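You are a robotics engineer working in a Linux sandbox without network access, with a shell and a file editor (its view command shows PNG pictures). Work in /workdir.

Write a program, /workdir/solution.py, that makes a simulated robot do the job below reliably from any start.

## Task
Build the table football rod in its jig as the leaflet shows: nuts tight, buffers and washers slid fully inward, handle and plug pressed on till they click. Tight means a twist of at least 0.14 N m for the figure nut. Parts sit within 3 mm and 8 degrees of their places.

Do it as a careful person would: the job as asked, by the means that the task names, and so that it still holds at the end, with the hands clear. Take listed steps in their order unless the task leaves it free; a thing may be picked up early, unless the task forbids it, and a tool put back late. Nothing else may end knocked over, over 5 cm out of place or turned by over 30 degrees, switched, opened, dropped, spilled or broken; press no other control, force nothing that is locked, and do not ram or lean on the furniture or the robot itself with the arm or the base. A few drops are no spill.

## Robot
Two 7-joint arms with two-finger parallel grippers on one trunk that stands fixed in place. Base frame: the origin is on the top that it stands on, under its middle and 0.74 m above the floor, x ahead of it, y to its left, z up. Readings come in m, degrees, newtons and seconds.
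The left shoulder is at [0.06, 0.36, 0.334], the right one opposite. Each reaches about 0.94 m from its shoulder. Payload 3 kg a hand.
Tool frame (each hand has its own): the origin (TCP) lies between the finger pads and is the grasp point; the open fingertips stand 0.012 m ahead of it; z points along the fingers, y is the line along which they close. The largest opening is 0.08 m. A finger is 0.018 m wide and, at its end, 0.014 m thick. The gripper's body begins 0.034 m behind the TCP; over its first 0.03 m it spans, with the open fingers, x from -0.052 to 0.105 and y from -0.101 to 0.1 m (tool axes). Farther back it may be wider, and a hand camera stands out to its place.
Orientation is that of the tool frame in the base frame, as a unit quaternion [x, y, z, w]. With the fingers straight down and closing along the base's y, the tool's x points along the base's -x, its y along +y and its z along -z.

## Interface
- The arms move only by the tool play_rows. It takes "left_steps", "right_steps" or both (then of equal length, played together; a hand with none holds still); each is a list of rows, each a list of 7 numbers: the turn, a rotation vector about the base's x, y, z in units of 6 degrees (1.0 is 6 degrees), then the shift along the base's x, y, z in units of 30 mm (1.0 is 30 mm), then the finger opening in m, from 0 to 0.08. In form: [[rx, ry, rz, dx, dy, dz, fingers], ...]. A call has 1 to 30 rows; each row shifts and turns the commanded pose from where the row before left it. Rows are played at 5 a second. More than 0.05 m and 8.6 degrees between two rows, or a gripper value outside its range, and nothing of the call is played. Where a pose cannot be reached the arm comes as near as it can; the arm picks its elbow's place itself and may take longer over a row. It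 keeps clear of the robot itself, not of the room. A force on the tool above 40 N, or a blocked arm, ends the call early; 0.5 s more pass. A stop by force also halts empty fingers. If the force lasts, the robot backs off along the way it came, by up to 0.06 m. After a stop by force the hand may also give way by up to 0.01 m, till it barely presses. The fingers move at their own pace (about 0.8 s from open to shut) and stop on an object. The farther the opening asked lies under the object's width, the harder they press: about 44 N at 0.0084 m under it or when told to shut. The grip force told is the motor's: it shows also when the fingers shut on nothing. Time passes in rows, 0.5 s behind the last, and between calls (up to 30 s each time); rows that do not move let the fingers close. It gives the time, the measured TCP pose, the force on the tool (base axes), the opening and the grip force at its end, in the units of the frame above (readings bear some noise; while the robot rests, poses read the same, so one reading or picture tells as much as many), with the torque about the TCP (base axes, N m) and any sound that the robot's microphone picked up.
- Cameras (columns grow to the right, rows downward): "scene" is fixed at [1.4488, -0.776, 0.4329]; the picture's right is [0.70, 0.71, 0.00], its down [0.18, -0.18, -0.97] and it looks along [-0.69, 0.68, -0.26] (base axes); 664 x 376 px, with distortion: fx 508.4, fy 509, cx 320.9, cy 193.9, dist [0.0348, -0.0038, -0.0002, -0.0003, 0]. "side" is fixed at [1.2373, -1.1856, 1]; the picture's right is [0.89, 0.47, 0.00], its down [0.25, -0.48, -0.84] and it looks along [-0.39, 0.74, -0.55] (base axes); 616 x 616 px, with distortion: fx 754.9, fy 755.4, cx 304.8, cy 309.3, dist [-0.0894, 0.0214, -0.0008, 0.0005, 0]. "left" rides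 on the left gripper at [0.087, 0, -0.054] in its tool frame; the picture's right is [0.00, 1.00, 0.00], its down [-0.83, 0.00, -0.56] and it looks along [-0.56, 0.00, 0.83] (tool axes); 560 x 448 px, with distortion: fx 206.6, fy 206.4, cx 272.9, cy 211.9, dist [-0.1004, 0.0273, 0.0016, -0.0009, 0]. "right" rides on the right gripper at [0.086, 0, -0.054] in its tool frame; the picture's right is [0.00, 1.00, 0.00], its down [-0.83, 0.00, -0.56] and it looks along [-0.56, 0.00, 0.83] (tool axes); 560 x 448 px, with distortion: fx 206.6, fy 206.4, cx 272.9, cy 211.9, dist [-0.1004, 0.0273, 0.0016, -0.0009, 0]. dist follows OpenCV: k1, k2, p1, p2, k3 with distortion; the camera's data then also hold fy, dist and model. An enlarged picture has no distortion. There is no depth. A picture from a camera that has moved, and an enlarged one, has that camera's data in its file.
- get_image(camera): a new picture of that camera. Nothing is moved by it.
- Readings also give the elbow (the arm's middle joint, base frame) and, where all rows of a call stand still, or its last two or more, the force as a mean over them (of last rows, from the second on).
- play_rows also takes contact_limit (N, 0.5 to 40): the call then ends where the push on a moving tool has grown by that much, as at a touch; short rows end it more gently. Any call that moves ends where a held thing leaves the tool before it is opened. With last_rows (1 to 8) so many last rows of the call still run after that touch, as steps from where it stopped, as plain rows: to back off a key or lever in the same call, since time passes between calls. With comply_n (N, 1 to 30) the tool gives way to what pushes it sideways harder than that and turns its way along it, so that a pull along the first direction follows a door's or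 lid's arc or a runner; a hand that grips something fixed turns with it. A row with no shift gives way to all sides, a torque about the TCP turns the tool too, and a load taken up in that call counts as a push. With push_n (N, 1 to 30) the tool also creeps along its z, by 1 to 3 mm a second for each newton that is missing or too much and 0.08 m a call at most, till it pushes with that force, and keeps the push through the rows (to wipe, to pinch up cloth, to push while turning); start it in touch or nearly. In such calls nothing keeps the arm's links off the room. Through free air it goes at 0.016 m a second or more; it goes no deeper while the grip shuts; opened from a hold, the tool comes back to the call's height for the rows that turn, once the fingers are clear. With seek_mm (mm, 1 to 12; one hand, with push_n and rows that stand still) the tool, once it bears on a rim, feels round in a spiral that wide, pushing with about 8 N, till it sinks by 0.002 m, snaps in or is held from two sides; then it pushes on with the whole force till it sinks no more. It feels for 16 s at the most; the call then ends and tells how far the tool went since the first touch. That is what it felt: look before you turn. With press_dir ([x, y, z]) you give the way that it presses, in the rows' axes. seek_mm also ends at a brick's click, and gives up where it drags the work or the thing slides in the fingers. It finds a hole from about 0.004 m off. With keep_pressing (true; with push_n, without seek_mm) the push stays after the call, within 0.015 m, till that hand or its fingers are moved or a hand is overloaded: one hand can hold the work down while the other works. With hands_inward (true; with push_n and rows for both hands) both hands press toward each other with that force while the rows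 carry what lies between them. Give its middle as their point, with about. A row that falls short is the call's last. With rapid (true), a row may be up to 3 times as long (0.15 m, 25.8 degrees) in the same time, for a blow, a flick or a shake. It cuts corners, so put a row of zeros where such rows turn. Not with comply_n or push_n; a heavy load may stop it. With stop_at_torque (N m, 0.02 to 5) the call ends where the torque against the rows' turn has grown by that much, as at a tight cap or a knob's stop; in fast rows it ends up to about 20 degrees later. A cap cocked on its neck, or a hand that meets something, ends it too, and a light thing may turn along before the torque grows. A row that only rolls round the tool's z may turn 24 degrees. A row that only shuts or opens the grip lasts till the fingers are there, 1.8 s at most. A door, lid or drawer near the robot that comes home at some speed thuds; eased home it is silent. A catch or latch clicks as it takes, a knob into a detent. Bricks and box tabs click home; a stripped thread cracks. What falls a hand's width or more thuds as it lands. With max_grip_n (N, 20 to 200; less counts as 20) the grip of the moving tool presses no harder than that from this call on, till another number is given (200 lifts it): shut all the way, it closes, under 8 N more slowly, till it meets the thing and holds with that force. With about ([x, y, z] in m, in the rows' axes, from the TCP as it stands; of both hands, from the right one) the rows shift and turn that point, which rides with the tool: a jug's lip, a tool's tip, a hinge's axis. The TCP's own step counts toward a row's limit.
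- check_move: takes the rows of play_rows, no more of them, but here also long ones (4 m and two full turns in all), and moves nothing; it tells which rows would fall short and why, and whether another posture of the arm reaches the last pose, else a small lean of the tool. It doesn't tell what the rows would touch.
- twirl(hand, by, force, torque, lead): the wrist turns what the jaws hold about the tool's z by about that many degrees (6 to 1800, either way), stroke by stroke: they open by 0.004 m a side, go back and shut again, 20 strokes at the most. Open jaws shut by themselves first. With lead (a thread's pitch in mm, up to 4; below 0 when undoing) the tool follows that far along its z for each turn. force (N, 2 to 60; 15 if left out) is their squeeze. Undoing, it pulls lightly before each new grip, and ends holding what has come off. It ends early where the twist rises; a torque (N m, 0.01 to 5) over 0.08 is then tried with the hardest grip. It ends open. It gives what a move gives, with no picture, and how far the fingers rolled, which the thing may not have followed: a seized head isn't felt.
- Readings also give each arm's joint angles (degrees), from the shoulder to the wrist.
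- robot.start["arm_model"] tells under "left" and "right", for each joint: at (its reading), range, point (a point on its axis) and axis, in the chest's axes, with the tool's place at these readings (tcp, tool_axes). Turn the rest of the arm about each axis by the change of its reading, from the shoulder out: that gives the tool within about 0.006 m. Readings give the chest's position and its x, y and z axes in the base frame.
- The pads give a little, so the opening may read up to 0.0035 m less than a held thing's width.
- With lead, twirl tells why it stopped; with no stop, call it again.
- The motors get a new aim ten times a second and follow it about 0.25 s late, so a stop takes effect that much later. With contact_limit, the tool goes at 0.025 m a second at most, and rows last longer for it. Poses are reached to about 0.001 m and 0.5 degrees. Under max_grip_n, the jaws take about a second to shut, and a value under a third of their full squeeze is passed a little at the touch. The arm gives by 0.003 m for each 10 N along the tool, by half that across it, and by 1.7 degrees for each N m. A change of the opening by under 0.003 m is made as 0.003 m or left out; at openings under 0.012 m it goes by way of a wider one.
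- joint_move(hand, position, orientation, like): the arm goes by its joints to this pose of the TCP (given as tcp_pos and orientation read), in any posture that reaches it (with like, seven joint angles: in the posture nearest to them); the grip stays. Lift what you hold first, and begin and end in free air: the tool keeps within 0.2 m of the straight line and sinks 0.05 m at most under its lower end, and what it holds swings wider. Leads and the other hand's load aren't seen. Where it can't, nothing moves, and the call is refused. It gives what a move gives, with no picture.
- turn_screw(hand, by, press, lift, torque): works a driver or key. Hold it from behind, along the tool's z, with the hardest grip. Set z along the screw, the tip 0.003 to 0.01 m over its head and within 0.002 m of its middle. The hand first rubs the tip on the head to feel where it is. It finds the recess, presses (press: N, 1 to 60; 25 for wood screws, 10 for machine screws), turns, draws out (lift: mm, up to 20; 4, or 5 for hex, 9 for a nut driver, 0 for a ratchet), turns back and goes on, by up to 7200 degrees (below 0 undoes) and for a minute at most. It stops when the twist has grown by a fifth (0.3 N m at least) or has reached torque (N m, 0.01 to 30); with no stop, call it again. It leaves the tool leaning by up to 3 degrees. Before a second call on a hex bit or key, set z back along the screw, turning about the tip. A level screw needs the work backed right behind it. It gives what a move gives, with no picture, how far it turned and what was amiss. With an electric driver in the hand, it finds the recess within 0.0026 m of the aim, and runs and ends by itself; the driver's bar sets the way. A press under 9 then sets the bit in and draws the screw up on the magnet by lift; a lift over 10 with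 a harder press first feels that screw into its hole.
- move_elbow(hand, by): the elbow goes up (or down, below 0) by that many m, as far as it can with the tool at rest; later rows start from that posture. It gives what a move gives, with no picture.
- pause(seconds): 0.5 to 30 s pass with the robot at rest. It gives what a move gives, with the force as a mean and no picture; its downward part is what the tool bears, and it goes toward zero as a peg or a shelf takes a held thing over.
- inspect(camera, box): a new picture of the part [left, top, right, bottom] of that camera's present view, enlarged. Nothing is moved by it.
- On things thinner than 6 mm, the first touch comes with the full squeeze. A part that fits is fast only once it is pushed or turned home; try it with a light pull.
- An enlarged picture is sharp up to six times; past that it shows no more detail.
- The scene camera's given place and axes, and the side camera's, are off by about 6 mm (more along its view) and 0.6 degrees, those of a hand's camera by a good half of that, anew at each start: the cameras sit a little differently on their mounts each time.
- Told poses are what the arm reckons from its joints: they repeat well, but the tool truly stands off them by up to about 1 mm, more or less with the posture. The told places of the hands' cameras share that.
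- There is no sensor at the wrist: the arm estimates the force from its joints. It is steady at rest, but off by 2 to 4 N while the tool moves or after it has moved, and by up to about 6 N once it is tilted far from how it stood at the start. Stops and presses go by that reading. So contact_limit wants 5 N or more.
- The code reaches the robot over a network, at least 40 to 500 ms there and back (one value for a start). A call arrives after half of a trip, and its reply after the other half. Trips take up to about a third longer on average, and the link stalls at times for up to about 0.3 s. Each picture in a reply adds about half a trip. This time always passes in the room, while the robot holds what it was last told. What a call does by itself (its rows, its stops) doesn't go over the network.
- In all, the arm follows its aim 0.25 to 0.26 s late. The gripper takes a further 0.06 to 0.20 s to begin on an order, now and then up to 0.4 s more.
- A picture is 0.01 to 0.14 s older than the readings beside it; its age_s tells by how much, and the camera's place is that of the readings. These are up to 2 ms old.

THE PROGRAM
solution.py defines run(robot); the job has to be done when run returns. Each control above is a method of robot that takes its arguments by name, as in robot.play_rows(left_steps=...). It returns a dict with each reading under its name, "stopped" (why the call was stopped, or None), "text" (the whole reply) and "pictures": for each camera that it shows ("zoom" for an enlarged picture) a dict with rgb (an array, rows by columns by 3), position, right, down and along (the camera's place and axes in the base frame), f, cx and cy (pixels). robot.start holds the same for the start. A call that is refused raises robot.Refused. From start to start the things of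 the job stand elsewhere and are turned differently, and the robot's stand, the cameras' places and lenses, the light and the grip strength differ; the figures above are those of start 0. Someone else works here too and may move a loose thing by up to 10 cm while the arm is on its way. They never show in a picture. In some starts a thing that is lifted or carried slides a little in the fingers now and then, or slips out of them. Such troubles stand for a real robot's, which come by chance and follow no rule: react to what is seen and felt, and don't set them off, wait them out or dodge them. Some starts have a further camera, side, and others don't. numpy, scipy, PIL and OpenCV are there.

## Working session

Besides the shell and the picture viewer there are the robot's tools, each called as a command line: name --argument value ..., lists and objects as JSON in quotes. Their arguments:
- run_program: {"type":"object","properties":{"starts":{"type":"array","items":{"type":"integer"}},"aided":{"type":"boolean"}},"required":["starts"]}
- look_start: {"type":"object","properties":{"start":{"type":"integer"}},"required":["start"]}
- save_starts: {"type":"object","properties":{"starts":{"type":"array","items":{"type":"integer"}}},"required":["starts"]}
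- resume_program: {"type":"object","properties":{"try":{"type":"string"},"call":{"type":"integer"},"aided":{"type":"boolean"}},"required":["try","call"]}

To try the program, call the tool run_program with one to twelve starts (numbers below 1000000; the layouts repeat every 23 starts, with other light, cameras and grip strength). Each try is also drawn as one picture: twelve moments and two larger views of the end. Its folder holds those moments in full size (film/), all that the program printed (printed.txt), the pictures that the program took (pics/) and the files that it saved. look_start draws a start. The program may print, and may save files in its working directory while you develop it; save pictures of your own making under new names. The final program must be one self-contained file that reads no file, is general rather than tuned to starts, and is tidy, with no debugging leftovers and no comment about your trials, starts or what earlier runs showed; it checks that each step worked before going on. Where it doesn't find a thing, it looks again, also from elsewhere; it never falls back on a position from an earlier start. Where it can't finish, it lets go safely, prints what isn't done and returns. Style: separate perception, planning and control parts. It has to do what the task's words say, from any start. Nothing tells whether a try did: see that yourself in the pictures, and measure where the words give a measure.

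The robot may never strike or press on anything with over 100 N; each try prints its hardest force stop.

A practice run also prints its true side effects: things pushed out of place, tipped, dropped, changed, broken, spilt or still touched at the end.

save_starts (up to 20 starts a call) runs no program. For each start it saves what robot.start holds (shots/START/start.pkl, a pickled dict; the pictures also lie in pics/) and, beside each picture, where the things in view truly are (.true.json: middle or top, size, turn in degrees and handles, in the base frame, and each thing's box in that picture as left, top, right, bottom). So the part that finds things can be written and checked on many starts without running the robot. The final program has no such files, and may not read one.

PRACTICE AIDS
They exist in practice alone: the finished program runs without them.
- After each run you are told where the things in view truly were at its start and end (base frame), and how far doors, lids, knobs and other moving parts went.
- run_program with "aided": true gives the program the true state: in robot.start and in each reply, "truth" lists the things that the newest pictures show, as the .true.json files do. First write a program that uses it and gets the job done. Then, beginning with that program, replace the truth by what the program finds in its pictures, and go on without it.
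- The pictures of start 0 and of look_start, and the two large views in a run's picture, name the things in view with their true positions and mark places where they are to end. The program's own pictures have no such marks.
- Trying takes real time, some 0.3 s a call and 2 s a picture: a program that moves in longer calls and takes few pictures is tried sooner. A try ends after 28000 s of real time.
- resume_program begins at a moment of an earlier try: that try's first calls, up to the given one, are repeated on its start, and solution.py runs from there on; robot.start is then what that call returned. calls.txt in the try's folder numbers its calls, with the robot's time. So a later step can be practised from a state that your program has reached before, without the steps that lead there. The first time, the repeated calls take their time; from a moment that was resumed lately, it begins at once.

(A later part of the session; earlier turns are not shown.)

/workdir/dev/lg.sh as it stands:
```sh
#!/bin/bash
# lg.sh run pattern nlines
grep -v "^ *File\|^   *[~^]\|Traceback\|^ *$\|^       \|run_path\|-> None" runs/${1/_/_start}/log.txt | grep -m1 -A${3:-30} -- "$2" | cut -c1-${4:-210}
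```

run_program --starts '[71,73,79,80,88,70,83,89,82,91,84,87]'

```text
start 71: the program ran to its end; ended at 1608 s after 587 calls; force stops 0; side effects: none; picture: runs/054_start71/film.png
truly, at the start (base frame, m): figure back middle [0.62, -0.225, 0.028], turned 90.0 degrees; figure front middle [0.392, 0.295, 0.016], turned 11.0 degrees; figure back middle [0.62, -0.155, 0.028], turned 90.0 degrees; figure front middle [0.657, 0.286, 0.016], turned 139.0 degrees; figure back middle [0.62, -0.085, 0.028], turned 90.0 degrees; figure front middle [0.516, 0.288, 0.016], turned 8.0 degrees; football rod middle [0.361, 0.065, 0.035], turned 180.0 degrees; rod buffer middle [0.651, -0.315, 0.022], turned 180.0 degrees; rod washer middle [0.578, -0.315, 0.022], turned 0.0 degrees; rod buffer middle [0.581, 0.445, 0.022], turned 180.0 degrees; rod washer middle [0.578, 0.375, 0.022], turned 0.0 degrees; figure nut middle [0.66, 0.01, 0.014], turned 90.0 degrees; figure nut middle [0.66, 0.06, 0.014], turned 90.0 degrees; figure nut middle [0.66, 0.11, 0.014], turned 90.0 degrees; rod handle middle [0.651, 0.43, 0.025], turned 180.0 degrees; handle plug middle [0.596, 0.081, 0.022], turned -124.0 degrees
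truly, at the end (base frame, m): figure back middle [0.472, -0.156, 0.06], turned 90.0 degrees; figure front middle [0.472, 0.144, 0.062], turned 90.0 degrees; figure back middle [0.472, -0.006, 0.06], turned 90.0 degrees; figure front middle [0.472, -0.156, 0.062], turned 90.0 degrees; figure back middle [0.472, 0.144, 0.06], turned 90.0 degrees; figure front middle [0.471, -0.006, 0.062], turned 90.0 degrees; football rod middle [0.455, 0.048, 0.055], turned 180.0 degrees; rod buffer middle [0.454, -0.185, 0.054], turned 180.0 degrees; rod washer middle [0.454, -0.198, 0.054], turned 0.0 degrees; rod buffer middle [0.455, 0.175, 0.054], turned 180.0 degrees; rod washer middle [0.455, 0.188, 0.054], turned 0.0 degrees; figure nut middle [0.454, -0.156, 0.074], turned 66.0 degrees; figure nut middle [0.455, -0.006, 0.074], turned 65.0 degrees; figure nut middle [0.455, 0.144, 0.074], turned 66.0 degrees; rod handle middle [0.455, 0.353, 0.055], turned -180.0 degrees; handle plug middle [0.455, 0.405, 0.054], turned -180.0 degrees
== finding the jig (call 0 t 0.0 v0 fit0)
figure back 3: the figure front is not where it was expected
The rod is built.

start 73: the program ran to its end; ended at 1515 s after 555 calls; force stops 0; side effects: none; picture: runs/054_start73/film.png
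truly, at the start (base frame, m): figure back middle [0.62, -0.225, 0.028], turned 90.0 degrees; figure front middle [0.419, 0.224, 0.016], turned 83.0 degrees; figure back middle [0.62, -0.155, 0.028], turned 90.0 degrees; figure front middle [0.428, 0.318, 0.016], turned -73.0 degrees; figure back middle [0.62, -0.085, 0.028], turned 90.0 degrees; figure front middle [0.574, 0.271, 0.016], turned 167.0 degrees; football rod middle [0.361, 0.065, 0.035], turned 180.0 degrees; rod buffer middle [0.651, -0.315, 0.022], turned 180.0 degrees; rod washer middle [0.578, -0.315, 0.022], turned 0.0 degrees; rod buffer middle [0.581, 0.445, 0.022], turned 180.0 degrees; rod washer middle [0.578, 0.375, 0.022], turned 0.0 degrees; figure nut middle [0.66, 0.01, 0.014], turned 90.0 degrees; figure nut middle [0.66, 0.06, 0.014], turned 90.0 degrees; figure nut middle [0.66, 0.11, 0.014], turned 90.0 degrees; rod handle middle [0.651, 0.43, 0.025], turned 180.0 degrees; handle plug middle [0.596, 0.081, 0.022], turned -124.0 degrees
truly, at the end (base frame, m): figure back middle [0.473, -0.156, 0.06], turned 90.0 degrees; figure front middle [0.472, -0.005, 0.062], turned 90.0 degrees; figure back middle [0.472, -0.006, 0.06], turned 90.0 degrees; figure front middle [0.471, 0.145, 0.062], turned 90.0 degrees; figure back middle [0.472, 0.144, 0.06], turned 90.0 degrees; figure front middle [0.473, -0.156, 0.062], turned 90.0 degrees; football rod middle [0.455, 0.048, 0.055], turned -180.0 degrees; rod buffer middle [0.455, -0.185, 0.054], turned 180.0 degrees; rod washer middle [0.455, -0.198, 0.054], turned 0.0 degrees; rod buffer middle [0.454, 0.175, 0.054], turned -180.0 degrees; rod washer middle [0.454, 0.188, 0.054], turned 0.0 degrees; figure nut middle [0.455,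 -0.156, 0.074], turned 61.0 degrees; figure nut middle [0.455, -0.006, 0.074], turned 63.0 degrees; figure nut middle [0.454, 0.144, 0.074], turned 62.0 degrees; rod handle middle [0.454, 0.353, 0.055], turned -180.0 degrees; handle plug middle [0.453, 0.405, 0.055], turned -180.0 degrees
== finding the jig (call 0 t 0.0 v0 fit0)
The rod is built.

start 79: the program ran to its end; ended at 1349 s after 538 calls; force stops 0; side effects: none; picture: runs/054_start79/film.png
truly, at the start (base frame, m): figure back middle [0.62, -0.225, 0.028], turned 90.0 degrees; figure front middle [0.556, 0.34, 0.016], turned -88.0 degrees; figure back middle [0.62, -0.155, 0.028], turned 90.0 degrees; figure front middle [0.657, 0.294, 0.016], turned 6.0 degrees; figure back middle [0.62, -0.085, 0.028], turned 90.0 degrees; figure front middle [0.452, 0.248, 0.016], turned -59.0 degrees; football rod middle [0.361, 0.065, 0.035], turned 180.0 degrees; rod buffer middle [0.651, -0.315, 0.022], turned 180.0 degrees; rod washer middle [0.578, -0.315, 0.022], turned 0.0 degrees; rod buffer middle [0.581, 0.445, 0.022], turned 180.0 degrees; rod washer middle [0.578, 0.375, 0.022], turned 0.0 degrees; figure nut middle [0.66, 0.01, 0.014], turned 90.0 degrees; figure nut middle [0.66, 0.06, 0.014], turned 90.0 degrees; figure nut middle [0.66, 0.11, 0.014], turned 90.0 degrees; rod handle middle [0.651, 0.43, 0.025], turned 180.0 degrees; handle plug middle [0.596, 0.081, 0.022], turned -124.0 degrees
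truly, at the end (base frame, m): figure back middle [0.472, -0.156, 0.06], turned 90.0 degrees; figure front middle [0.471, 0.144, 0.062], turned 90.0 degrees; figure back middle [0.472, -0.006, 0.06], turned 90.0 degrees; figure front middle [0.472, -0.006, 0.062], turned 90.0 degrees; figure back middle [0.472, 0.144, 0.06], turned 90.0 degrees; figure front middle [0.473, -0.156, 0.062], turned 90.0 degrees; football rod middle [0.454, 0.048, 0.055], turned -180.0 degrees; rod buffer middle [0.455, -0.185, 0.054], turned -180.0 degrees; rod washer middle [0.455, -0.198, 0.054], turned 0.0 degrees; rod buffer middle [0.454, 0.175, 0.054], turned -180.0 degrees; rod washer middle [0.454, 0.188, 0.054], turned 0.0 degrees; figure nut middle [0.455, -0.156, 0.074], turned 65.0 degrees; figure nut middle [0.455, -0.006, 0.074], turned 65.0 degrees; figure nut middle [0.454, 0.144, 0.074], turned 65.0 degrees; rod handle middle [0.454, 0.353, 0.055], turned -180.0 degrees; handle plug middle [0.454, 0.405, 0.054], turned -180.0 degrees
== finding the jig (call 0 t 0.0 v0 fit0)
The rod is built.

start 80: the program ran to its end; ended at 549 s after 361 calls; force stops 0; side effects: none; picture: runs/054_start80/film.png
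truly, at the start (base frame, m): figure back middle [0.619, -0.225, 0.028], turned 90.0 degrees; figure front middle [0.532, 0.327, 0.016], turned -87.0 degrees; figure back middle [0.619, -0.155, 0.028], turned 90.0 degrees; figure front middle [0.562, 0.228, 0.016], turned -97.0 degrees; figure back middle [0.619, -0.085, 0.028], turned 90.0 degrees; figure front middle [0.4, 0.293, 0.016], turned 15.0 degrees; football rod middle [0.361, 0.065, 0.035], turned 180.0 degrees; rod buffer middle [0.651, -0.315, 0.022], turned 180.0 degrees; rod washer middle [0.578, -0.315, 0.022], turned 0.0 degrees; rod buffer middle [0.581, 0.445, 0.022], turned 180.0 degrees; rod washer middle [0.579, 0.375, 0.022], turned 0.0 degrees; figure nut middle [0.66, 0.01, 0.014], turned 90.0 degrees; figure nut middle [0.66, 0.06, 0.014], turned 90.0 degrees; figure nut middle [0.66, 0.11, 0.014], turned 90.0 degrees; rod handle middle [0.651, 0.43, 0.025], turned 180.0 degrees; handle plug middle [0.596, 0.081, 0.022], turned -124.0 degrees
truly, at the end (base frame, m): figure back middle [0.472, -0.155, 0.06], turned 90.0 degrees; figure front middle [0.532, 0.327, 0.016], turned -87.0 degrees; figure back middle [0.473, -0.005, 0.06], turned 90.0 degrees; figure front middle [0.593, 0.224, 0.016], turned 90.0 degrees; figure back middle [0.619, -0.085, 0.028], turned 90.0 degrees; figure front middle [0.401, 0.293, 0.016], turned 15.0 degrees; football rod middle [0.361, 0.065, 0.035], turned 180.0 degrees; rod buffer middle [0.651, -0.315, 0.022], turned 180.0 degrees; rod washer middle [0.578, -0.315, 0.022], turned 0.0 degrees; rod buffer middle [0.581, 0.445, 0.022], turned 180.0 degrees; rod washer middle [0.579, 0.375, 0.022], turned 0.0 degrees; figure nut middle [0.66, 0.01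, 0.014], turned 90.0 degrees; figure nut middle [0.66, 0.06, 0.014], turned 90.0 degrees; figure nut middle [0.66, 0.11, 0.014], turned 90.0 degrees; rod handle middle [0.651, 0.43, 0.025], turned 180.0 degrees; handle plug middle [0.596, 0.081, 0.022], turned -127.0 degrees
== finding the jig (call 0 t 0.0 v0 fit0)
figure back 3: the left arm fell short of its goal
figure back 3: the left arm fell short of its goal
figure back 3: the left arm fell short of its goal
figure back 3: the left arm fell short of its goal
figure back 3: the left arm fell short of its goal
figure back 3: the left arm fell short of its goal
Not done: figure back 3, rod, figure front 1, figure front 2, figure front 3, nut 1, tightening nut 1, nut 2, tightening nut 2, nu

start 88: the program ran to its end; ended at 1467 s after 584 calls; force stops 0; side effects: none; picture: runs/054_start88/film.png
truly, at the start (base frame, m): figure back middle [0.62, -0.225, 0.028], turned 90.0 degrees; figure front middle [0.507, 0.297, 0.016], turned 63.0 degrees; figure back middle [0.62, -0.155, 0.028], turned 90.0 degrees; figure front middle [0.641, 0.281, 0.016], turned 60.0 degrees; figure back middle [0.62, -0.085, 0.028], turned 90.0 degrees; figure front middle [0.404, 0.268, 0.016], turned -170.0 degrees; football rod middle [0.361, 0.065, 0.035], turned 180.0 degrees; rod buffer middle [0.651, -0.315, 0.022], turned 180.0 degrees; rod washer middle [0.578, -0.315, 0.022], turned 0.0 degrees; rod buffer middle [0.581, 0.445, 0.022], turned 180.0 degrees; rod washer middle [0.578, 0.375, 0.022], turned 0.0 degrees; figure nut middle [0.66, 0.01, 0.014], turned 90.0 degrees; figure nut middle [0.66, 0.06, 0.014], turned 90.0 degrees; figure nut middle [0.66, 0.11, 0.014], turned 90.0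 degrees; rod handle middle [0.651, 0.43, 0.025], turned 180.0 degrees; handle plug middle [0.596, 0.081, 0.022], turned -124.0 degrees
truly, at the end (base frame, m): figure back middle [0.472, -0.155, 0.06], turned 90.0 degrees; figure front middle [0.472, -0.155, 0.062], turned 90.0 degrees; figure back middle [0.472, -0.005, 0.06], turned 90.0 degrees; figure front middle [0.472, -0.005, 0.062], turned 90.0 degrees; figure back middle [0.472, 0.145, 0.06], turned 91.0 degrees; figure front middle [0.472, 0.146, 0.062], turned 91.0 degrees; football rod middle [0.455, 0.051, 0.055], turned 0.0 degrees; rod buffer middle [0.455, -0.186, 0.054], turned -180.0 degrees; rod washer middle [0.578, -0.315, 0.022], turned 0.0 degrees; rod buffer middle [0.58, 0.442, 0.022], turned 180.0 degrees; rod washer middle [0.578, 0.375, 0.022], turned 0.0 degrees; figure nut middle [0.455, -0.155, 0.074], turned 59.0 degrees; figure nut middle [0.455, -0.005, 0.074], turned 69.0 degrees; figure nut middle [0.455, 0.145, 0.074], turned 68.0 degrees; rod handle middle [0.651, 0.43, 0.025], turned 180.0 degrees; handle plug middle [0.595, 0.081, 0.022], turned -150.0 degrees
== finding the jig (call 0 t 0.0 v0 fit0)
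left buffer: the fingers missed the buffer
left buffer: the fingers missed the buffer
left buffer: a move was stopped: stopped in row 7 (left hand): the held thing left the tool; the commanded pose is now the measure
left buffer: a move was stopped: stopped in row 7 (left hand): the held thing left the tool; the commanded pose is now the measure
left buffer: a move was stopped: stopped in row 7 (left hand): the held thing left the tool; the commanded pose is now the measure
left buffer: the fingers missed the buffer
Not done: left buffer, sliding the left buffer in, right washer, sliding the right washer in, left washer, sliding the left washer

start 70: the program ran to its end; ended at 1344 s after 531 calls; force stops 0; side effects: none; picture: runs/054_start70/film.png
truly, at the start (base frame, m): figure back middle [0.619, -0.225, 0.028], turned 90.0 degrees; figure front middle [0.62, 0.165, 0.016], turned 90.0 degrees; figure back middle [0.619, -0.155, 0.028], turned 90.0 degrees; figure front middle [0.551, 0.253, 0.016], turned -86.0 degrees; figure back middle [0.619, -0.085, 0.028], turned 90.0 degrees; figure front middle [0.489, 0.356, 0.016], turned 101.0 degrees; football rod middle [0.361, 0.065, 0.035], turned 180.0 degrees; rod buffer middle [0.651, -0.315, 0.022], turned 180.0 degrees; rod washer middle [0.578, -0.315, 0.022], turned 0.0 degrees; rod buffer middle [0.581, 0.445, 0.022], turned 180.0 degrees; rod washer middle [0.579, 0.375, 0.022], turned 0.0 degrees; figure nut middle [0.66, 0.01, 0.014], turned 90.0 degrees; figure nut middle [0.66, 0.06, 0.014], turned 90.0 degrees; figure nut middle [0.66, 0.11, 0.014], turned 90.0 degrees; rod handle middle [0.651, 0.43, 0.025], turned 180.0 degrees; handle plug middle [0.596,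 0.081, 0.022], turned -124.0 degrees
truly, at the end (base frame, m): figure back middle [0.472, -0.156, 0.06], turned 90.0 degrees; figure front middle [0.471, -0.156, 0.062], turned 90.0 degrees; figure back middle [0.472, -0.006, 0.06], turned 90.0 degrees; figure front middle [0.472, -0.006, 0.062], turned 90.0 degrees; figure back middle [0.472, 0.144, 0.06], turned 90.0 degrees; figure front middle [0.471, 0.144, 0.062], turned 90.0 degrees; football rod middle [0.454, 0.048, 0.055], turned 180.0 degrees; rod buffer middle [0.454, -0.185, 0.054], turned 180.0 degrees; rod washer middle [0.454, -0.198, 0.054], turned 0.0 degrees; rod buffer middle [0.455, 0.174, 0.054], turned 180.0 degrees; rod washer middle [0.455, 0.188, 0.054], turned 0.0 degrees; figure nut middle [0.454, -0.156, 0.074], turned 65.0 degrees; figure nut middle [0.454, -0.006, 0.074], turned 66.0 degrees; figure nut middle [0.455, 0.144, 0.074], turned 65.0 degrees; rod handle middle [0.455, 0.353, 0.055], turned -180.0 degrees; handle plug middle [0.455, 0.404, 0.054], turned -180.0 degrees
== finding the jig (call 0 t 0.0 v0 fit0)
The rod is built.

start 83: the program ran to its end; ended at 1395 s after 537 calls; force stops 0; side effects: none; picture: runs/054_start83/film.png
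truly, at the start (base frame, m): figure back middle [0.62, -0.225, 0.028], turned 90.0 degrees; figure front middle [0.419, 0.321, 0.016], turned 84.0 degrees; figure back middle [0.62, -0.155, 0.028], turned 90.0 degrees; figure front middle [0.484, 0.239, 0.016], turned -83.0 degrees; figure back middle [0.62, -0.085, 0.028], turned 90.0 degrees; figure front middle [0.613, 0.267, 0.016], turned 159.0 degrees; football rod middle [0.361, 0.065, 0.035], turned 180.0 degrees; rod buffer middle [0.651, -0.315, 0.022], turned 180.0 degrees; rod washer middle [0.578, -0.315, 0.022], turned 0.0 degrees; rod buffer middle [0.581, 0.445, 0.022], turned 180.0 degrees; rod washer middle [0.578, 0.375, 0.022], turned 0.0 degrees; figure nut middle [0.66, 0.01, 0.014], turned 90.0 degrees; figure nut middle [0.66, 0.06, 0.014], turned 90.0 degrees; figure nut middle [0.66, 0.11, 0.014], turned 90.0 degrees; rod handle middle [0.651, 0.43, 0.025], turned 180.0 degrees; handle plug middle [0.596, 0.081, 0.022], turned -124.0 degrees
truly, at the end (base frame, m): figure back middle [0.472, -0.156, 0.06], turned 90.0 degrees; figure front middle [0.472, 0.145, 0.062], turned 91.0 degrees; figure back middle [0.472, -0.006, 0.06], turned 90.0 degrees; figure front middle [0.472, -0.006, 0.062], turned 90.0 degrees; figure back middle [0.472, 0.144, 0.06], turned 90.0 degrees; figure front middle [0.472, -0.156, 0.062], turned 90.0 degrees; football rod middle [0.455, 0.048, 0.055], turned -180.0 degrees; rod buffer middle [0.455, -0.185, 0.054], turned -180.0 degrees; rod washer middle [0.455, -0.198, 0.054], turned 0.0 degrees; rod buffer middle [0.455, 0.174, 0.054], turned -180.0 degrees; rod washer middle [0.455, 0.188, 0.054], turned 0.0 degrees; figure nut middle [0.455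, -0.156, 0.074], turned 61.0 degrees; figure nut middle [0.455, -0.006, 0.074], turned 61.0 degrees; figure nut middle [0.455, 0.144, 0.074], turned 61.0 degrees; rod handle middle [0.455, 0.353, 0.055], turned -180.0 degrees; handle plug middle [0.455, 0.405, 0.054], turned -180.0 degrees
== finding the jig (call 0 t 0.0 v0 fit0)
The rod is built.

start 89: the program ran to its end; ended at 1391 s after 546 calls; force stops 0; side effects: none; picture: runs/054_start89/film.png
truly, at the start (base frame, m): figure back middle [0.62, -0.225, 0.028], turned 90.0 degrees; figure front middle [0.62, 0.165, 0.016], turned 90.0 degrees; figure back middle [0.62, -0.155, 0.028], turned 90.0 degrees; figure front middle [0.625, 0.287, 0.016], turned 42.0 degrees; figure back middle [0.62, -0.085, 0.028], turned 90.0 degrees; figure front middle [0.418, 0.316, 0.016], turned -114.0 degrees; football rod middle [0.361, 0.065, 0.035], turned 180.0 degrees; rod buffer middle [0.651, -0.315, 0.022], turned 180.0 degrees; rod washer middle [0.578, -0.315, 0.022], turned 0.0 degrees; rod buffer middle [0.581, 0.445, 0.022], turned 180.0 degrees; rod washer middle [0.578, 0.375, 0.022], turned 0.0 degrees; figure nut middle [0.66, 0.01, 0.014], turned 90.0 degrees; figure nut middle [0.66, 0.06, 0.014], turned 90.0 degrees; figure nut middle [0.66, 0.11, 0.014], turned 90.0 degrees; rod handle middle [0.651, 0.43, 0.025], turned 180.0 degrees; handle plug middle [0.596, 0.081, 0.022], turned -124.0 degrees
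truly, at the end (base frame, m): figure back middle [0.472, -0.156, 0.06], turned 90.0 degrees; figure front middle [0.472, -0.157, 0.062], turned 90.0 degrees; figure back middle [0.472, -0.006, 0.06], turned 90.0 degrees; figure front middle [0.472, -0.006, 0.062], turned 90.0 degrees; figure back middle [0.472, 0.144, 0.06], turned 90.0 degrees; figure front middle [0.472, 0.144, 0.062], turned 90.0 degrees; football rod middle [0.454, 0.048, 0.055], turned 0.0 degrees; rod buffer middle [0.455, -0.185, 0.054], turned -180.0 degrees; rod washer middle [0.455, -0.198, 0.054], turned 0.0 degrees; rod buffer middle [0.454, 0.174, 0.054], turned -180.0 degrees; rod washer middle [0.454, 0.188, 0.054], turned 1.0 degrees; figure nut middle [0.455, -0.156, 0.074], turned 62.0 degrees; figure nut middle [0.455, -0.006, 0.074], turned 62.0 degrees; figure nut middle [0.454, 0.144, 0.074], turned 62.0 degrees; rod handle middle [0.454, 0.353, 0.055], turned -180.0 degrees; handle plug middle [0.454, 0.405, 0.054], turned -180.0 degrees
== finding the jig (call 0 t 0.0 v0 fit0)
The rod is built.

start 82: the program ran to its end; ended at 1474 s after 558 calls; force stops 0; side effects: none; picture: runs/054_start82/film.png
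truly, at the start (base frame, m): figure back middle [0.619, -0.225, 0.028], turned 90.0 degrees; figure front middle [0.432, 0.352, 0.016], turned -37.0 degrees; figure back middle [0.619, -0.155, 0.028], turned 90.0 degrees; figure front middle [0.615, 0.187, 0.016], turned 7.0 degrees; figure back middle [0.619, -0.085, 0.028], turned 90.0 degrees; figure front middle [0.62, 0.295, 0.016], turned 90.0 degrees; football rod middle [0.361, 0.065, 0.035], turned 180.0 degrees; rod buffer middle [0.651, -0.315, 0.022], turned 180.0 degrees; rod washer middle [0.578, -0.315, 0.022], turned 0.0 degrees; rod buffer middle [0.581, 0.445, 0.022], turned 180.0 degrees; rod washer middle [0.579, 0.375, 0.022], turned 0.0 degrees; figure nut middle [0.66, 0.01, 0.014], turned 90.0 degrees; figure nut middle [0.66, 0.06, 0.014], turned 90.0 degrees; figure nut middle [0.66, 0.11, 0.014], turned 90.0 degrees; rod handle middle [0.651, 0.43, 0.025], turned 180.0 degrees; handle plug middle [0.596, 0.081, 0.022], turned -124.0 degrees
truly, at the end (base frame, m): figure back middle [0.472, -0.156, 0.06], turned 90.0 degrees; figure front middle [0.472, 0.145, 0.062], turned 90.0 degrees; figure back middle [0.472, -0.006, 0.06], turned 90.0 degrees; figure front middle [0.472, -0.156, 0.062], turned 90.0 degrees; figure back middle [0.473, 0.144, 0.06], turned 90.0 degrees; figure front middle [0.472, -0.005, 0.062], turned 90.0 degrees; football rod middle [0.455, 0.048, 0.055], turned 0.0 degrees; rod buffer middle [0.454, -0.185, 0.054], turned -180.0 degrees; rod washer middle [0.454, -0.198, 0.054], turned 0.0 degrees; rod buffer middle [0.456, 0.174, 0.054], turned 180.0 degrees; rod washer middle [0.456, 0.187, 0.054], turned 0.0 degrees; figure nut middle [0.454, -0.156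, 0.074], turned 66.0 degrees; figure nut middle [0.455, -0.006, 0.074], turned 67.0 degrees; figure nut middle [0.455, 0.144, 0.074], turned 21.0 degrees; rod handle middle [0.456, 0.353, 0.055], turned -180.0 degrees; handle plug middle [0.457, 0.404, 0.055], turned 180.0 degrees
== finding the jig (call 0 t 0.0 v0 fit0)
The rod is built.

start 91: the program ran to its end; ended at 1336 s after 528 calls; force stops 0; side effects: none; picture: runs/054_start91/film.png
truly, at the start (base frame, m): figure back middle [0.62, -0.225, 0.028], turned 90.0 degrees; figure front middle [0.432, 0.336, 0.016], turned -27.0 degrees; figure back middle [0.62, -0.155, 0.028], turned 90.0 degrees; figure front middle [0.617, 0.228, 0.016], turned -68.0 degrees; figure back middle [0.62, -0.085, 0.028], turned 90.0 degrees; figure front middle [0.502, 0.282, 0.016], turned 177.0 degrees; football rod middle [0.361, 0.065, 0.035], turned 180.0 degrees; rod buffer middle [0.651, -0.315, 0.022], turned 180.0 degrees; rod washer middle [0.578, -0.315, 0.022], turned 0.0 degrees; rod buffer middle [0.581, 0.445, 0.022], turned 180.0 degrees; rod washer middle [0.578, 0.375, 0.022], turned 0.0 degrees; figure nut middle [0.66, 0.01, 0.014], turned 90.0 degrees; figure nut middle [0.66, 0.06, 0.014], turned 90.0 degrees; figure nut middle [0.66, 0.11, 0.014], turned 90.0 degrees; rod handle middle [0.651, 0.43, 0.025], turned 180.0 degrees; handle plug middle [0.596, 0.081, 0.022], turned -124.0 degrees
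truly, at the end (base frame, m): figure back middle [0.472, -0.155, 0.06], turned 90.0 degrees; figure front middle [0.471, 0.145, 0.062], turned 90.0 degrees; figure back middle [0.472, -0.005, 0.06], turned 90.0 degrees; figure front middle [0.472, -0.156, 0.062], turned 90.0 degrees; figure back middle [0.472, 0.145, 0.06], turned 90.0 degrees; figure front middle [0.472, -0.005, 0.062], turned 90.0 degrees; football rod middle [0.454, 0.049, 0.055], turned -180.0 degrees; rod buffer middle [0.455, -0.187, 0.054], turned -180.0 degrees; rod washer middle [0.455, -0.214, 0.054], turned -1.0 degrees; rod buffer middle [0.454, 0.175, 0.054], turned -180.0 degrees; rod washer middle [0.578, 0.375, 0.022], turned 0.0 degrees; figure nut middle [0.455, -0.155, 0.074], turned 62.0 degrees; figure nut middle [0.455, -0.005, 0.074], turned 64.0 degrees; figure nut middle [0.454, 0.145, 0.074], turned 62.0 degrees; rod handle middle [0.651, 0.43, 0.025], turned 180.0 degrees; handle plug middle [0.595, 0.081, 0.022], turned -158.0 degrees
== finding the jig (call 0 t 0.0 v0 fit0)
sliding the right washer in: the washer is not where it was expected
sliding the right washer in: the washer is not where it was expected
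sliding the right washer in: the washer is not where it was expected
sliding the right washer in: the washer is not where it was expected
sliding the right washer in: the washer is not where it was expected
sliding the right washer in: the washer is not where it was expected
Not done: sliding the right washer in, left washer, sliding the left washer in, handle, pressing the handle on, plug, pressing the

start 84: the program ran to its end; ended at 1550 s after 568 calls; force stops 0; side effects: none; picture: runs/054_start84/film.png
truly, at the start (base frame, m): figure back middle [0.62, -0.225, 0.028], turned 90.0 degrees; figure front middle [0.486, 0.347, 0.016], turned -145.0 degrees; figure back middle [0.62, -0.155, 0.028], turned 90.0 degrees; figure front middle [0.449, 0.241, 0.016], turned 73.0 degrees; figure back middle [0.62, -0.085, 0.028], turned 90.0 degrees; figure front middle [0.62, 0.295, 0.016], turned 90.0 degrees; football rod middle [0.361, 0.065, 0.035], turned 180.0 degrees; rod buffer middle [0.651, -0.315, 0.022], turned 180.0 degrees; rod washer middle [0.578, -0.315, 0.022], turned 0.0 degrees; rod buffer middle [0.581, 0.445, 0.022], turned 180.0 degrees; rod washer middle [0.578, 0.375, 0.022], turned 0.0 degrees; figure nut middle [0.66, 0.01, 0.014], turned 90.0 degrees; figure nut middle [0.66, 0.06, 0.014], turned 90.0 degrees; figure nut middle [0.66, 0.11, 0.014], turned 90.0 degrees; rod handle middle [0.651, 0.43, 0.025], turned 180.0 degrees; handle plug middle [0.596, 0.081, 0.022], turned -124.0 degrees
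truly, at the end (base frame, m): figure back middle [0.472, -0.156, 0.06], turned 90.0 degrees; figure front middle [0.472, 0.145, 0.062], turned 90.0 degrees; figure back middle [0.472, -0.006, 0.06], turned 90.0 degrees; figure front middle [0.471, -0.156, 0.062], turned 90.0 degrees; figure back middle [0.472, 0.144, 0.06], turned 90.0 degrees; figure front middle [0.472, -0.006, 0.062], turned 89.0 degrees; football rod middle [0.454, 0.048, 0.055], turned 0.0 degrees; rod buffer middle [0.454, -0.185, 0.054], turned 180.0 degrees; rod washer middle [0.454, -0.198, 0.054], turned 0.0 degrees; rod buffer middle [0.454, 0.174, 0.054], turned 180.0 degrees; rod washer middle [0.455, 0.187, 0.054], turned 0.0 degrees; figure nut middle [0.454, -0.156, 0.074], turned 61.0 degrees; figure nut middle [0.455, -0.006, 0.074], turned 62.0 degrees; figure nut middle [0.455, 0.144, 0.074], turned 61.0 degrees; rod handle middle [0.455, 0.353, 0.055], turned -180.0 degrees; handle plug middle [0.455, 0.405, 0.055], turned -180.0 degrees
== finding the jig (call 0 t 0.0 v0 fit0)
The rod is built.

start 87: the program ran to its end; ended at 1615 s after 664 calls; force stops 0; side effects: none; picture: runs/054_start87/film.png
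truly, at the start (base frame, m): figure back middle [0.62, -0.225, 0.028], turned 90.0 degrees; figure front middle [0.444, 0.279, 0.016], turned -112.0 degrees; figure back middle [0.62, -0.155, 0.028], turned 90.0 degrees; figure front middle [0.469, 0.387, 0.016], turned 103.0 degrees; figure back middle [0.62, -0.085, 0.028], turned 90.0 degrees; figure front middle [0.612, 0.223, 0.016], turned 175.0 degrees; football rod middle [0.361, 0.065, 0.035], turned 180.0 degrees; rod buffer middle [0.651, -0.315, 0.022], turned 180.0 degrees; rod washer middle [0.578, -0.315, 0.022], turned 0.0 degrees; rod buffer middle [0.581, 0.445, 0.022], turned 180.0 degrees; rod washer middle [0.578, 0.375, 0.022], turned 0.0 degrees; figure nut middle [0.66, 0.01, 0.014], turned 90.0 degrees; figure nut middle [0.66, 0.06, 0.014], turned 90.0 degrees; figure nut middle [0.66, 0.11, 0.014], turned 90.0 degrees; rod handle middle [0.651, 0.43, 0.025], turned 180.0 degrees; handle plug middle [0.596, 0.081, 0.022], turned -124.0 degrees
truly, at the end (base frame, m): figure back middle [0.473, -0.156, 0.06], turned 90.0 degrees; figure front middle [0.472, -0.006, 0.062], turned 90.0 degrees; figure back middle [0.472, -0.006, 0.06], turned 90.0 degrees; figure front middle [0.471, 0.144, 0.062], turned 89.0 degrees; figure back middle [0.472, 0.144, 0.06], turned 90.0 degrees; figure front middle [0.473, -0.156, 0.062], turned 90.0 degrees; football rod middle [0.455, 0.048, 0.055], turned 0.0 degrees; rod buffer middle [0.456, -0.185, 0.054], turned 0.0 degrees; rod washer middle [0.456, -0.198, 0.054], turned 0.0 degrees; rod buffer middle [0.454, 0.174, 0.054], turned 179.0 degrees; rod washer middle [0.454, 0.187, 0.054], turned 3.0 degrees; figure nut middle [0.455, -0.156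, 0.074], turned 59.0 degrees; figure nut middle [0.455, -0.006, 0.074], turned 63.0 degrees; figure nut middle [0.454, 0.144, 0.074], turned 63.0 degrees; rod handle middle [0.453, 0.353, 0.055], turned -179.0 degrees; handle plug middle [0.453, 0.405, 0.055], turned -180.0 degrees
== finding the jig (call 0 t 0.0 v0 fit0)
right buffer: the fingers missed the buffer
left washer: a move was stopped: stopped in row 8 (left hand): the held thing left the tool; the commanded pose is now the measure
The rod is built.
```

```bash
cd /workdir; dev/lg.sh 054_80 "== figure back 3" 16 200; grep -n "" runs/054_start80/joints.txt | awk -F'L ' '{split($1,a," "); print a[1],a[2],$2}' | sed -n '62,84p' | cut -c1-110; echo; dev/lg.sh 054_88 "== right buffer" 50 200 | grep -v "^jig\|^  handle"
```

```text
== figure back 3 (call 103 t 153.7 v48 fit30)
   confirm figure front [395.48 309.37   8.96   0.    -0.01 -75.24] True share 1.00 fit31
   feel left at [413.3 241.7  21.6] short [ 0.02 -0.01  0.37] F [-1.   0.3  0.4] 
   took figure front [70.   0.   3.7] slant (0, 0) tool [413.34 241.7   37.   180.     0.01 104.77] lean 0 held [ 70.   0.  13. 180.   0. 180.] gap 23.2
   [114 play_rows t=177.0] left hand out of reach, approached as far as the arm can: row 19 (row 19: the arm would meet the robot's body; short by 0.016 m and 0.0 degrees)
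figure back 3: the left arm fell short of its goal
   load [395.51 309.62  51.06  -0.33  -0.2  -75.64] held [  69.94   -0.05   12.99  179.99    0.24 -179.98] gap 23.2 F [-1.2  0.4 -0.4] share 1.00 fit32
   feel left at [413.7 240.9  21.7] short [-0.31  0.81 -0.03] F [-0.7  2.1  1.6] 
   confirm figure front [395.48 308.85   8.95   0.    -0.02 -75.08] True share 1.00 fit33
   laid down at None
jig [456.23  -5.52  40.97   0.     0.    -0.05]
  rod 361.9,344.7,-0;  front 579.9,226.1,173;  front 549.9,328.4,-177; handle 652.2,430.5,-0; plug 596.2,80.3,0; nut 660.6,110.1,-0; buffer 582.5,445.6,-0; washer 579.8,375.4,-0;  front 396.1,309.8,-7
   confirm figure front [395.92 308.76   8.93   0.    -0.02 -75.18] True share 1.00 fit50
   feel left at [413.4 241.1  22.4] short [ 0.43 -0.01 -0.45] F [-1.4 -0.4  0.9] 
   took figure front [70.   0.   3.7] slant (0, 0) tool [ 413.87  241.09   37.   -180.      0.02  104.82] lean 0 held [  70.    0.   13. -180.    0. -180.] gap 23.2
   [158 play_rows t=240.3] left hand out of reach, approached as far as the arm can: row 19 (row 19: the arm would meet the robot's body; short by 0.016 m and 0.0 degrees)
figure back 3: the left arm fell short of its goal
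62:111 play_rows [ 26  19  -4 158  17   4 -70] [413 242  22] e[224 285 606]
63:112 play_rows [ 26  19  -4 158  17   4 -70] [413 242  22] e[224 284 606]
64:113 play_rows [ 29  16  -7 158  16   6 -68] [414 241  37] e[208 289 616]
65:114 play_rows [  49   -8  -72  174  -42   12 -162] [338 408  80] e[105 427 650]
66:115 play_rows [ 54  11 -29 159  26  13 -76] [413 242  64] e[170 278 630]
67:117 play_rows [ 47  16 -21 157  34  10 -82] [414 241  42] e[191 261 616]
68:118 play_rows [ 41  20 -13 155  40   7 -86] [414 241  22] e[212 253 603]
69:119 play_rows [ 41  20 -13 155  40   7 -86] [414 241  22] e[212 253 603]
70:120 play_rows [ 53  11 -28 159  25  12 -74] [413 242  64] e[171 277 630]
71:122 play_rows [ 53  11 -29 159  24  12 -74] [413 241  64] e[170 278 630]
72:123 play_rows [ 58  -4 -41 161  -7  22 -51] [413 242 120] e[128 354 653]
73:124 play_rows [ 56 -16 -42 160 -20  34 -42] [414 242 171] e[ 90 413 655]
74:125 joint_move [  7   8   4 116   3  72  10] [562 247 265] e[183 338 636]
75:126 play_rows [  7   8   4 116   3  72  10] [562 247 265] e[183 338 636]
76:139 joint_move [-23 -18   0 146   0  52 -23] [450 520 281] e[ 42 352 660]
77:140 play_rows [-23 -18   0 146   0  52 -23] [450 520 280] e[ 43 352 660]
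78:141 joint_move [-23 -18   0 146   0  52 -23] [450 521 279] e[ 43 352 660]
79:142 play_rows [-23 -18   0 146   0  52 -23] [450 520 280] e[ 43 352 660]
80:149 joint_move [-23 -18   0 146   0  52 -23] [450 520 280] e[ 43 352 660]
81:150 play_rows [-23 -18   0 146   0  52 -23] [450 520 280] e[ 43 352 660]
82:151 joint_move [ 34 -13 -16 160  -7  32 -51] [414 242 169] e[ 79 375 660]
83:152 play_rows [ 34  10 -13 160  10  11 -64] [415 242  64] e[180 302 632]
84:154 play_rows [ 32  11 -10 159  13  10 -66] [414 241  57] e[187 298 629]

== right buffer (call 344 t 1068.4 v115 fit105)
   measure figure [ 454.58 -155.47   54.48    0.12   -0.04   -0.38] d [-0.21 -0.18 -0.65  0.12 -0.04 -0.24] share 0.93 fit106
   rod end [ 454.31 -265.47   54.48    0.      0.    179.86]
   confirm buffer [ 650.56 -315.7    22.56    0.      0.     -0.01] True share 1.00 fit107
   feel right at [ 650.6 -315.3   27.4] short [-0.04 -0.4   0.16] F [-0.4  0.6  2.3] 
   took buffer (0, 0, 0) slant (0, 0) tool [ 650.56 -315.68   42.55 -180.      0.    -90.01] lean 0 held [   0.    0.    5. -180.    0.  -90.] gap 25.1
   feel right at [ 454.5 -282.2   59.5] short [-0.23 -0.27 -0.02] F [-0.9  0.7  0.7] 
   load [ 454.39 -282.2    54.45    0.79    0.02 -179.93] held [  -0.01    0.11    5.05 -179.37   -0.02   89.85] gap 25.1 F [-0.9  0.7  0.7] share 0.96 fit108
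   feel right at [ 454.4 -268.5   59. ] short [ 0.01 -0.04  0.53] F [-0.4  0.6  0.6] 
   load [ 454.27 -268.55   54.02    0.35    0.11  179.65] held [   0.1     0.13    4.98 -179.08   -0.03   89.7 ] gap 25.1 F [-0.4  0.6  0.6] share 0.99 fit109
   feel right at [ 454.3 -185.6   59. ] short [0.34 0.03 0.45] F [-0.3 -0.1  0.2] 
== sliding the right buffer in (call 369 t 1117.1 v120 fit109)
   measure buffer [ 454.04 -186.08   54.22   -0.      0.    179.94] d [-0.68 -0.47 -0.3   0.   -0.    0.08] share 0.96 fit110
== left buffer (call 371 t 1119.1 v121 fit110)
   measure figure [454.9  145.29  54.88   0.03  -0.04   1.32] d [-0.62  0.58 -0.25  0.03 -0.04  1.46] share 0.84 fit111
   measure rod [454.62 328.22  54.56  -0.07  -0.     0.04] d [-1.35  0.51 -0.56 -0.07 -0.    0.18] share 1.00 fit112
   rod end [454.56 365.29  54.5   -0.1    0.     0.09]
   confirm buffer [581.17 445.15  22.62  -0.    -0.    -0.02] True share 0.99 fit113
   feel left at [581.2 444.9  27. ] short [-0.03  0.25  0.62] F [ 0.2 -0.7 -2. ] 
   [390 play_rows t=1147.3] stopped in row 3 (left hand): the held thing left the tool; the commanded pose is now the measured one
left buffer: the fingers missed the buffer
   measure figure [454.81 145.45  54.93   0.03  -0.05   1.26] d [-0.71  0.74 -0.19  0.03 -0.05  1.4 ] share 0.92 fit119
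   measure rod [454.62 328.01  54.34  -0.04  -0.     0.04] d [-1.35  0.31 -0.79 -0.04 -0.    0.18] share 0.99 fit120
   rod end [454.58 365.44  54.22  -0.19  -0.     0.06]
   confirm buffer [579.51 445.98  22.62  -0.    -0.     0.07] True share 1.00 fit121
   feel left at [579.7 445.9  27.2] short [-0.19  0.08  0.42] F [-0.3 -0.6 -0.7] 
   [424 play_rows t=1201.4] stopped in row 3 (left hand): the held thing left the tool; the commanded pose is now the measured one
left buffer: the fingers missed the buffer
   measure figure [454.63 145.35  54.92   0.01  -0.04   1.37] d [-0.9   0.64 -0.21  0.01 -0.04  1.51] share 0.91 fit127
   measure rod [454.82 328.11  54.49  -0.04  -0.    -0.06] d [-1.15  0.41 -0.64 -0.04 -0.    0.08] share 0.99 fit128
   rod end [454.86 365.35  54.4   -0.14   0.    -0.06]
   confirm buffer [580.61 444.06  22.66  -0.01   0.     0.55] True share 0.95 fit129
   feel left at [580.1 445.7  25.6] short [ 0.5  -0.33  0.31] F [ 0.   0.6 -1. ] 
   [459 play_rows t=1259.4] stopped in row 7 (left hand): the held thing left the tool; the commanded pose is now the measured one
left buffer: a move was stopped: stopped in row 7 (left hand): the held thing left the tool; the commanded pose is now the measured one
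   load [580.44 445.31  58.82   0.77  -0.08   0.46] held [   2.01   -0.16    4.67 -157.22   -0.01   90.05] gap 23.5 F [ 1.   0.8 -1.8] share 0.98 fit130
   feel left at [580.9 444.1  28. ] short [-0.13 -0.08 -0.26] F [ 1.8 -0.1 -1. ] 
   confirm buffer [580.68 443.81  22.64  -0.01   0.     0.48] True share 0.93 fit131
   laid down at None
   measure figure [454.93 145.28  54.85   0.03  -0.06   1.23] d [-0.59  0.57 -0.27  0.04 -0.06  1.37] share 0.91 fit137
   measure rod [454.82 328.43  54.77  -0.08  -0.     0.06] d [-1.15  0.72 -0.36 -0.08 -0.    0.2 ] share 1.00 fit138
   rod end [454.8  365.28  54.75  -0.03   0.     0.04]
   confirm buffer [580.71 443.73  22.64  -0.02   0.     0.39] True share 0.96 fit139
   feel left at [581.  444.8  26.1] short [-0.29  0.24 -0.21] F [-0.6 -0.6 -2. ] 
   [503 play_rows t=1332.0] stopped in row 7 (left hand): the held thing left the tool; the commanded pose is now the measured one
```

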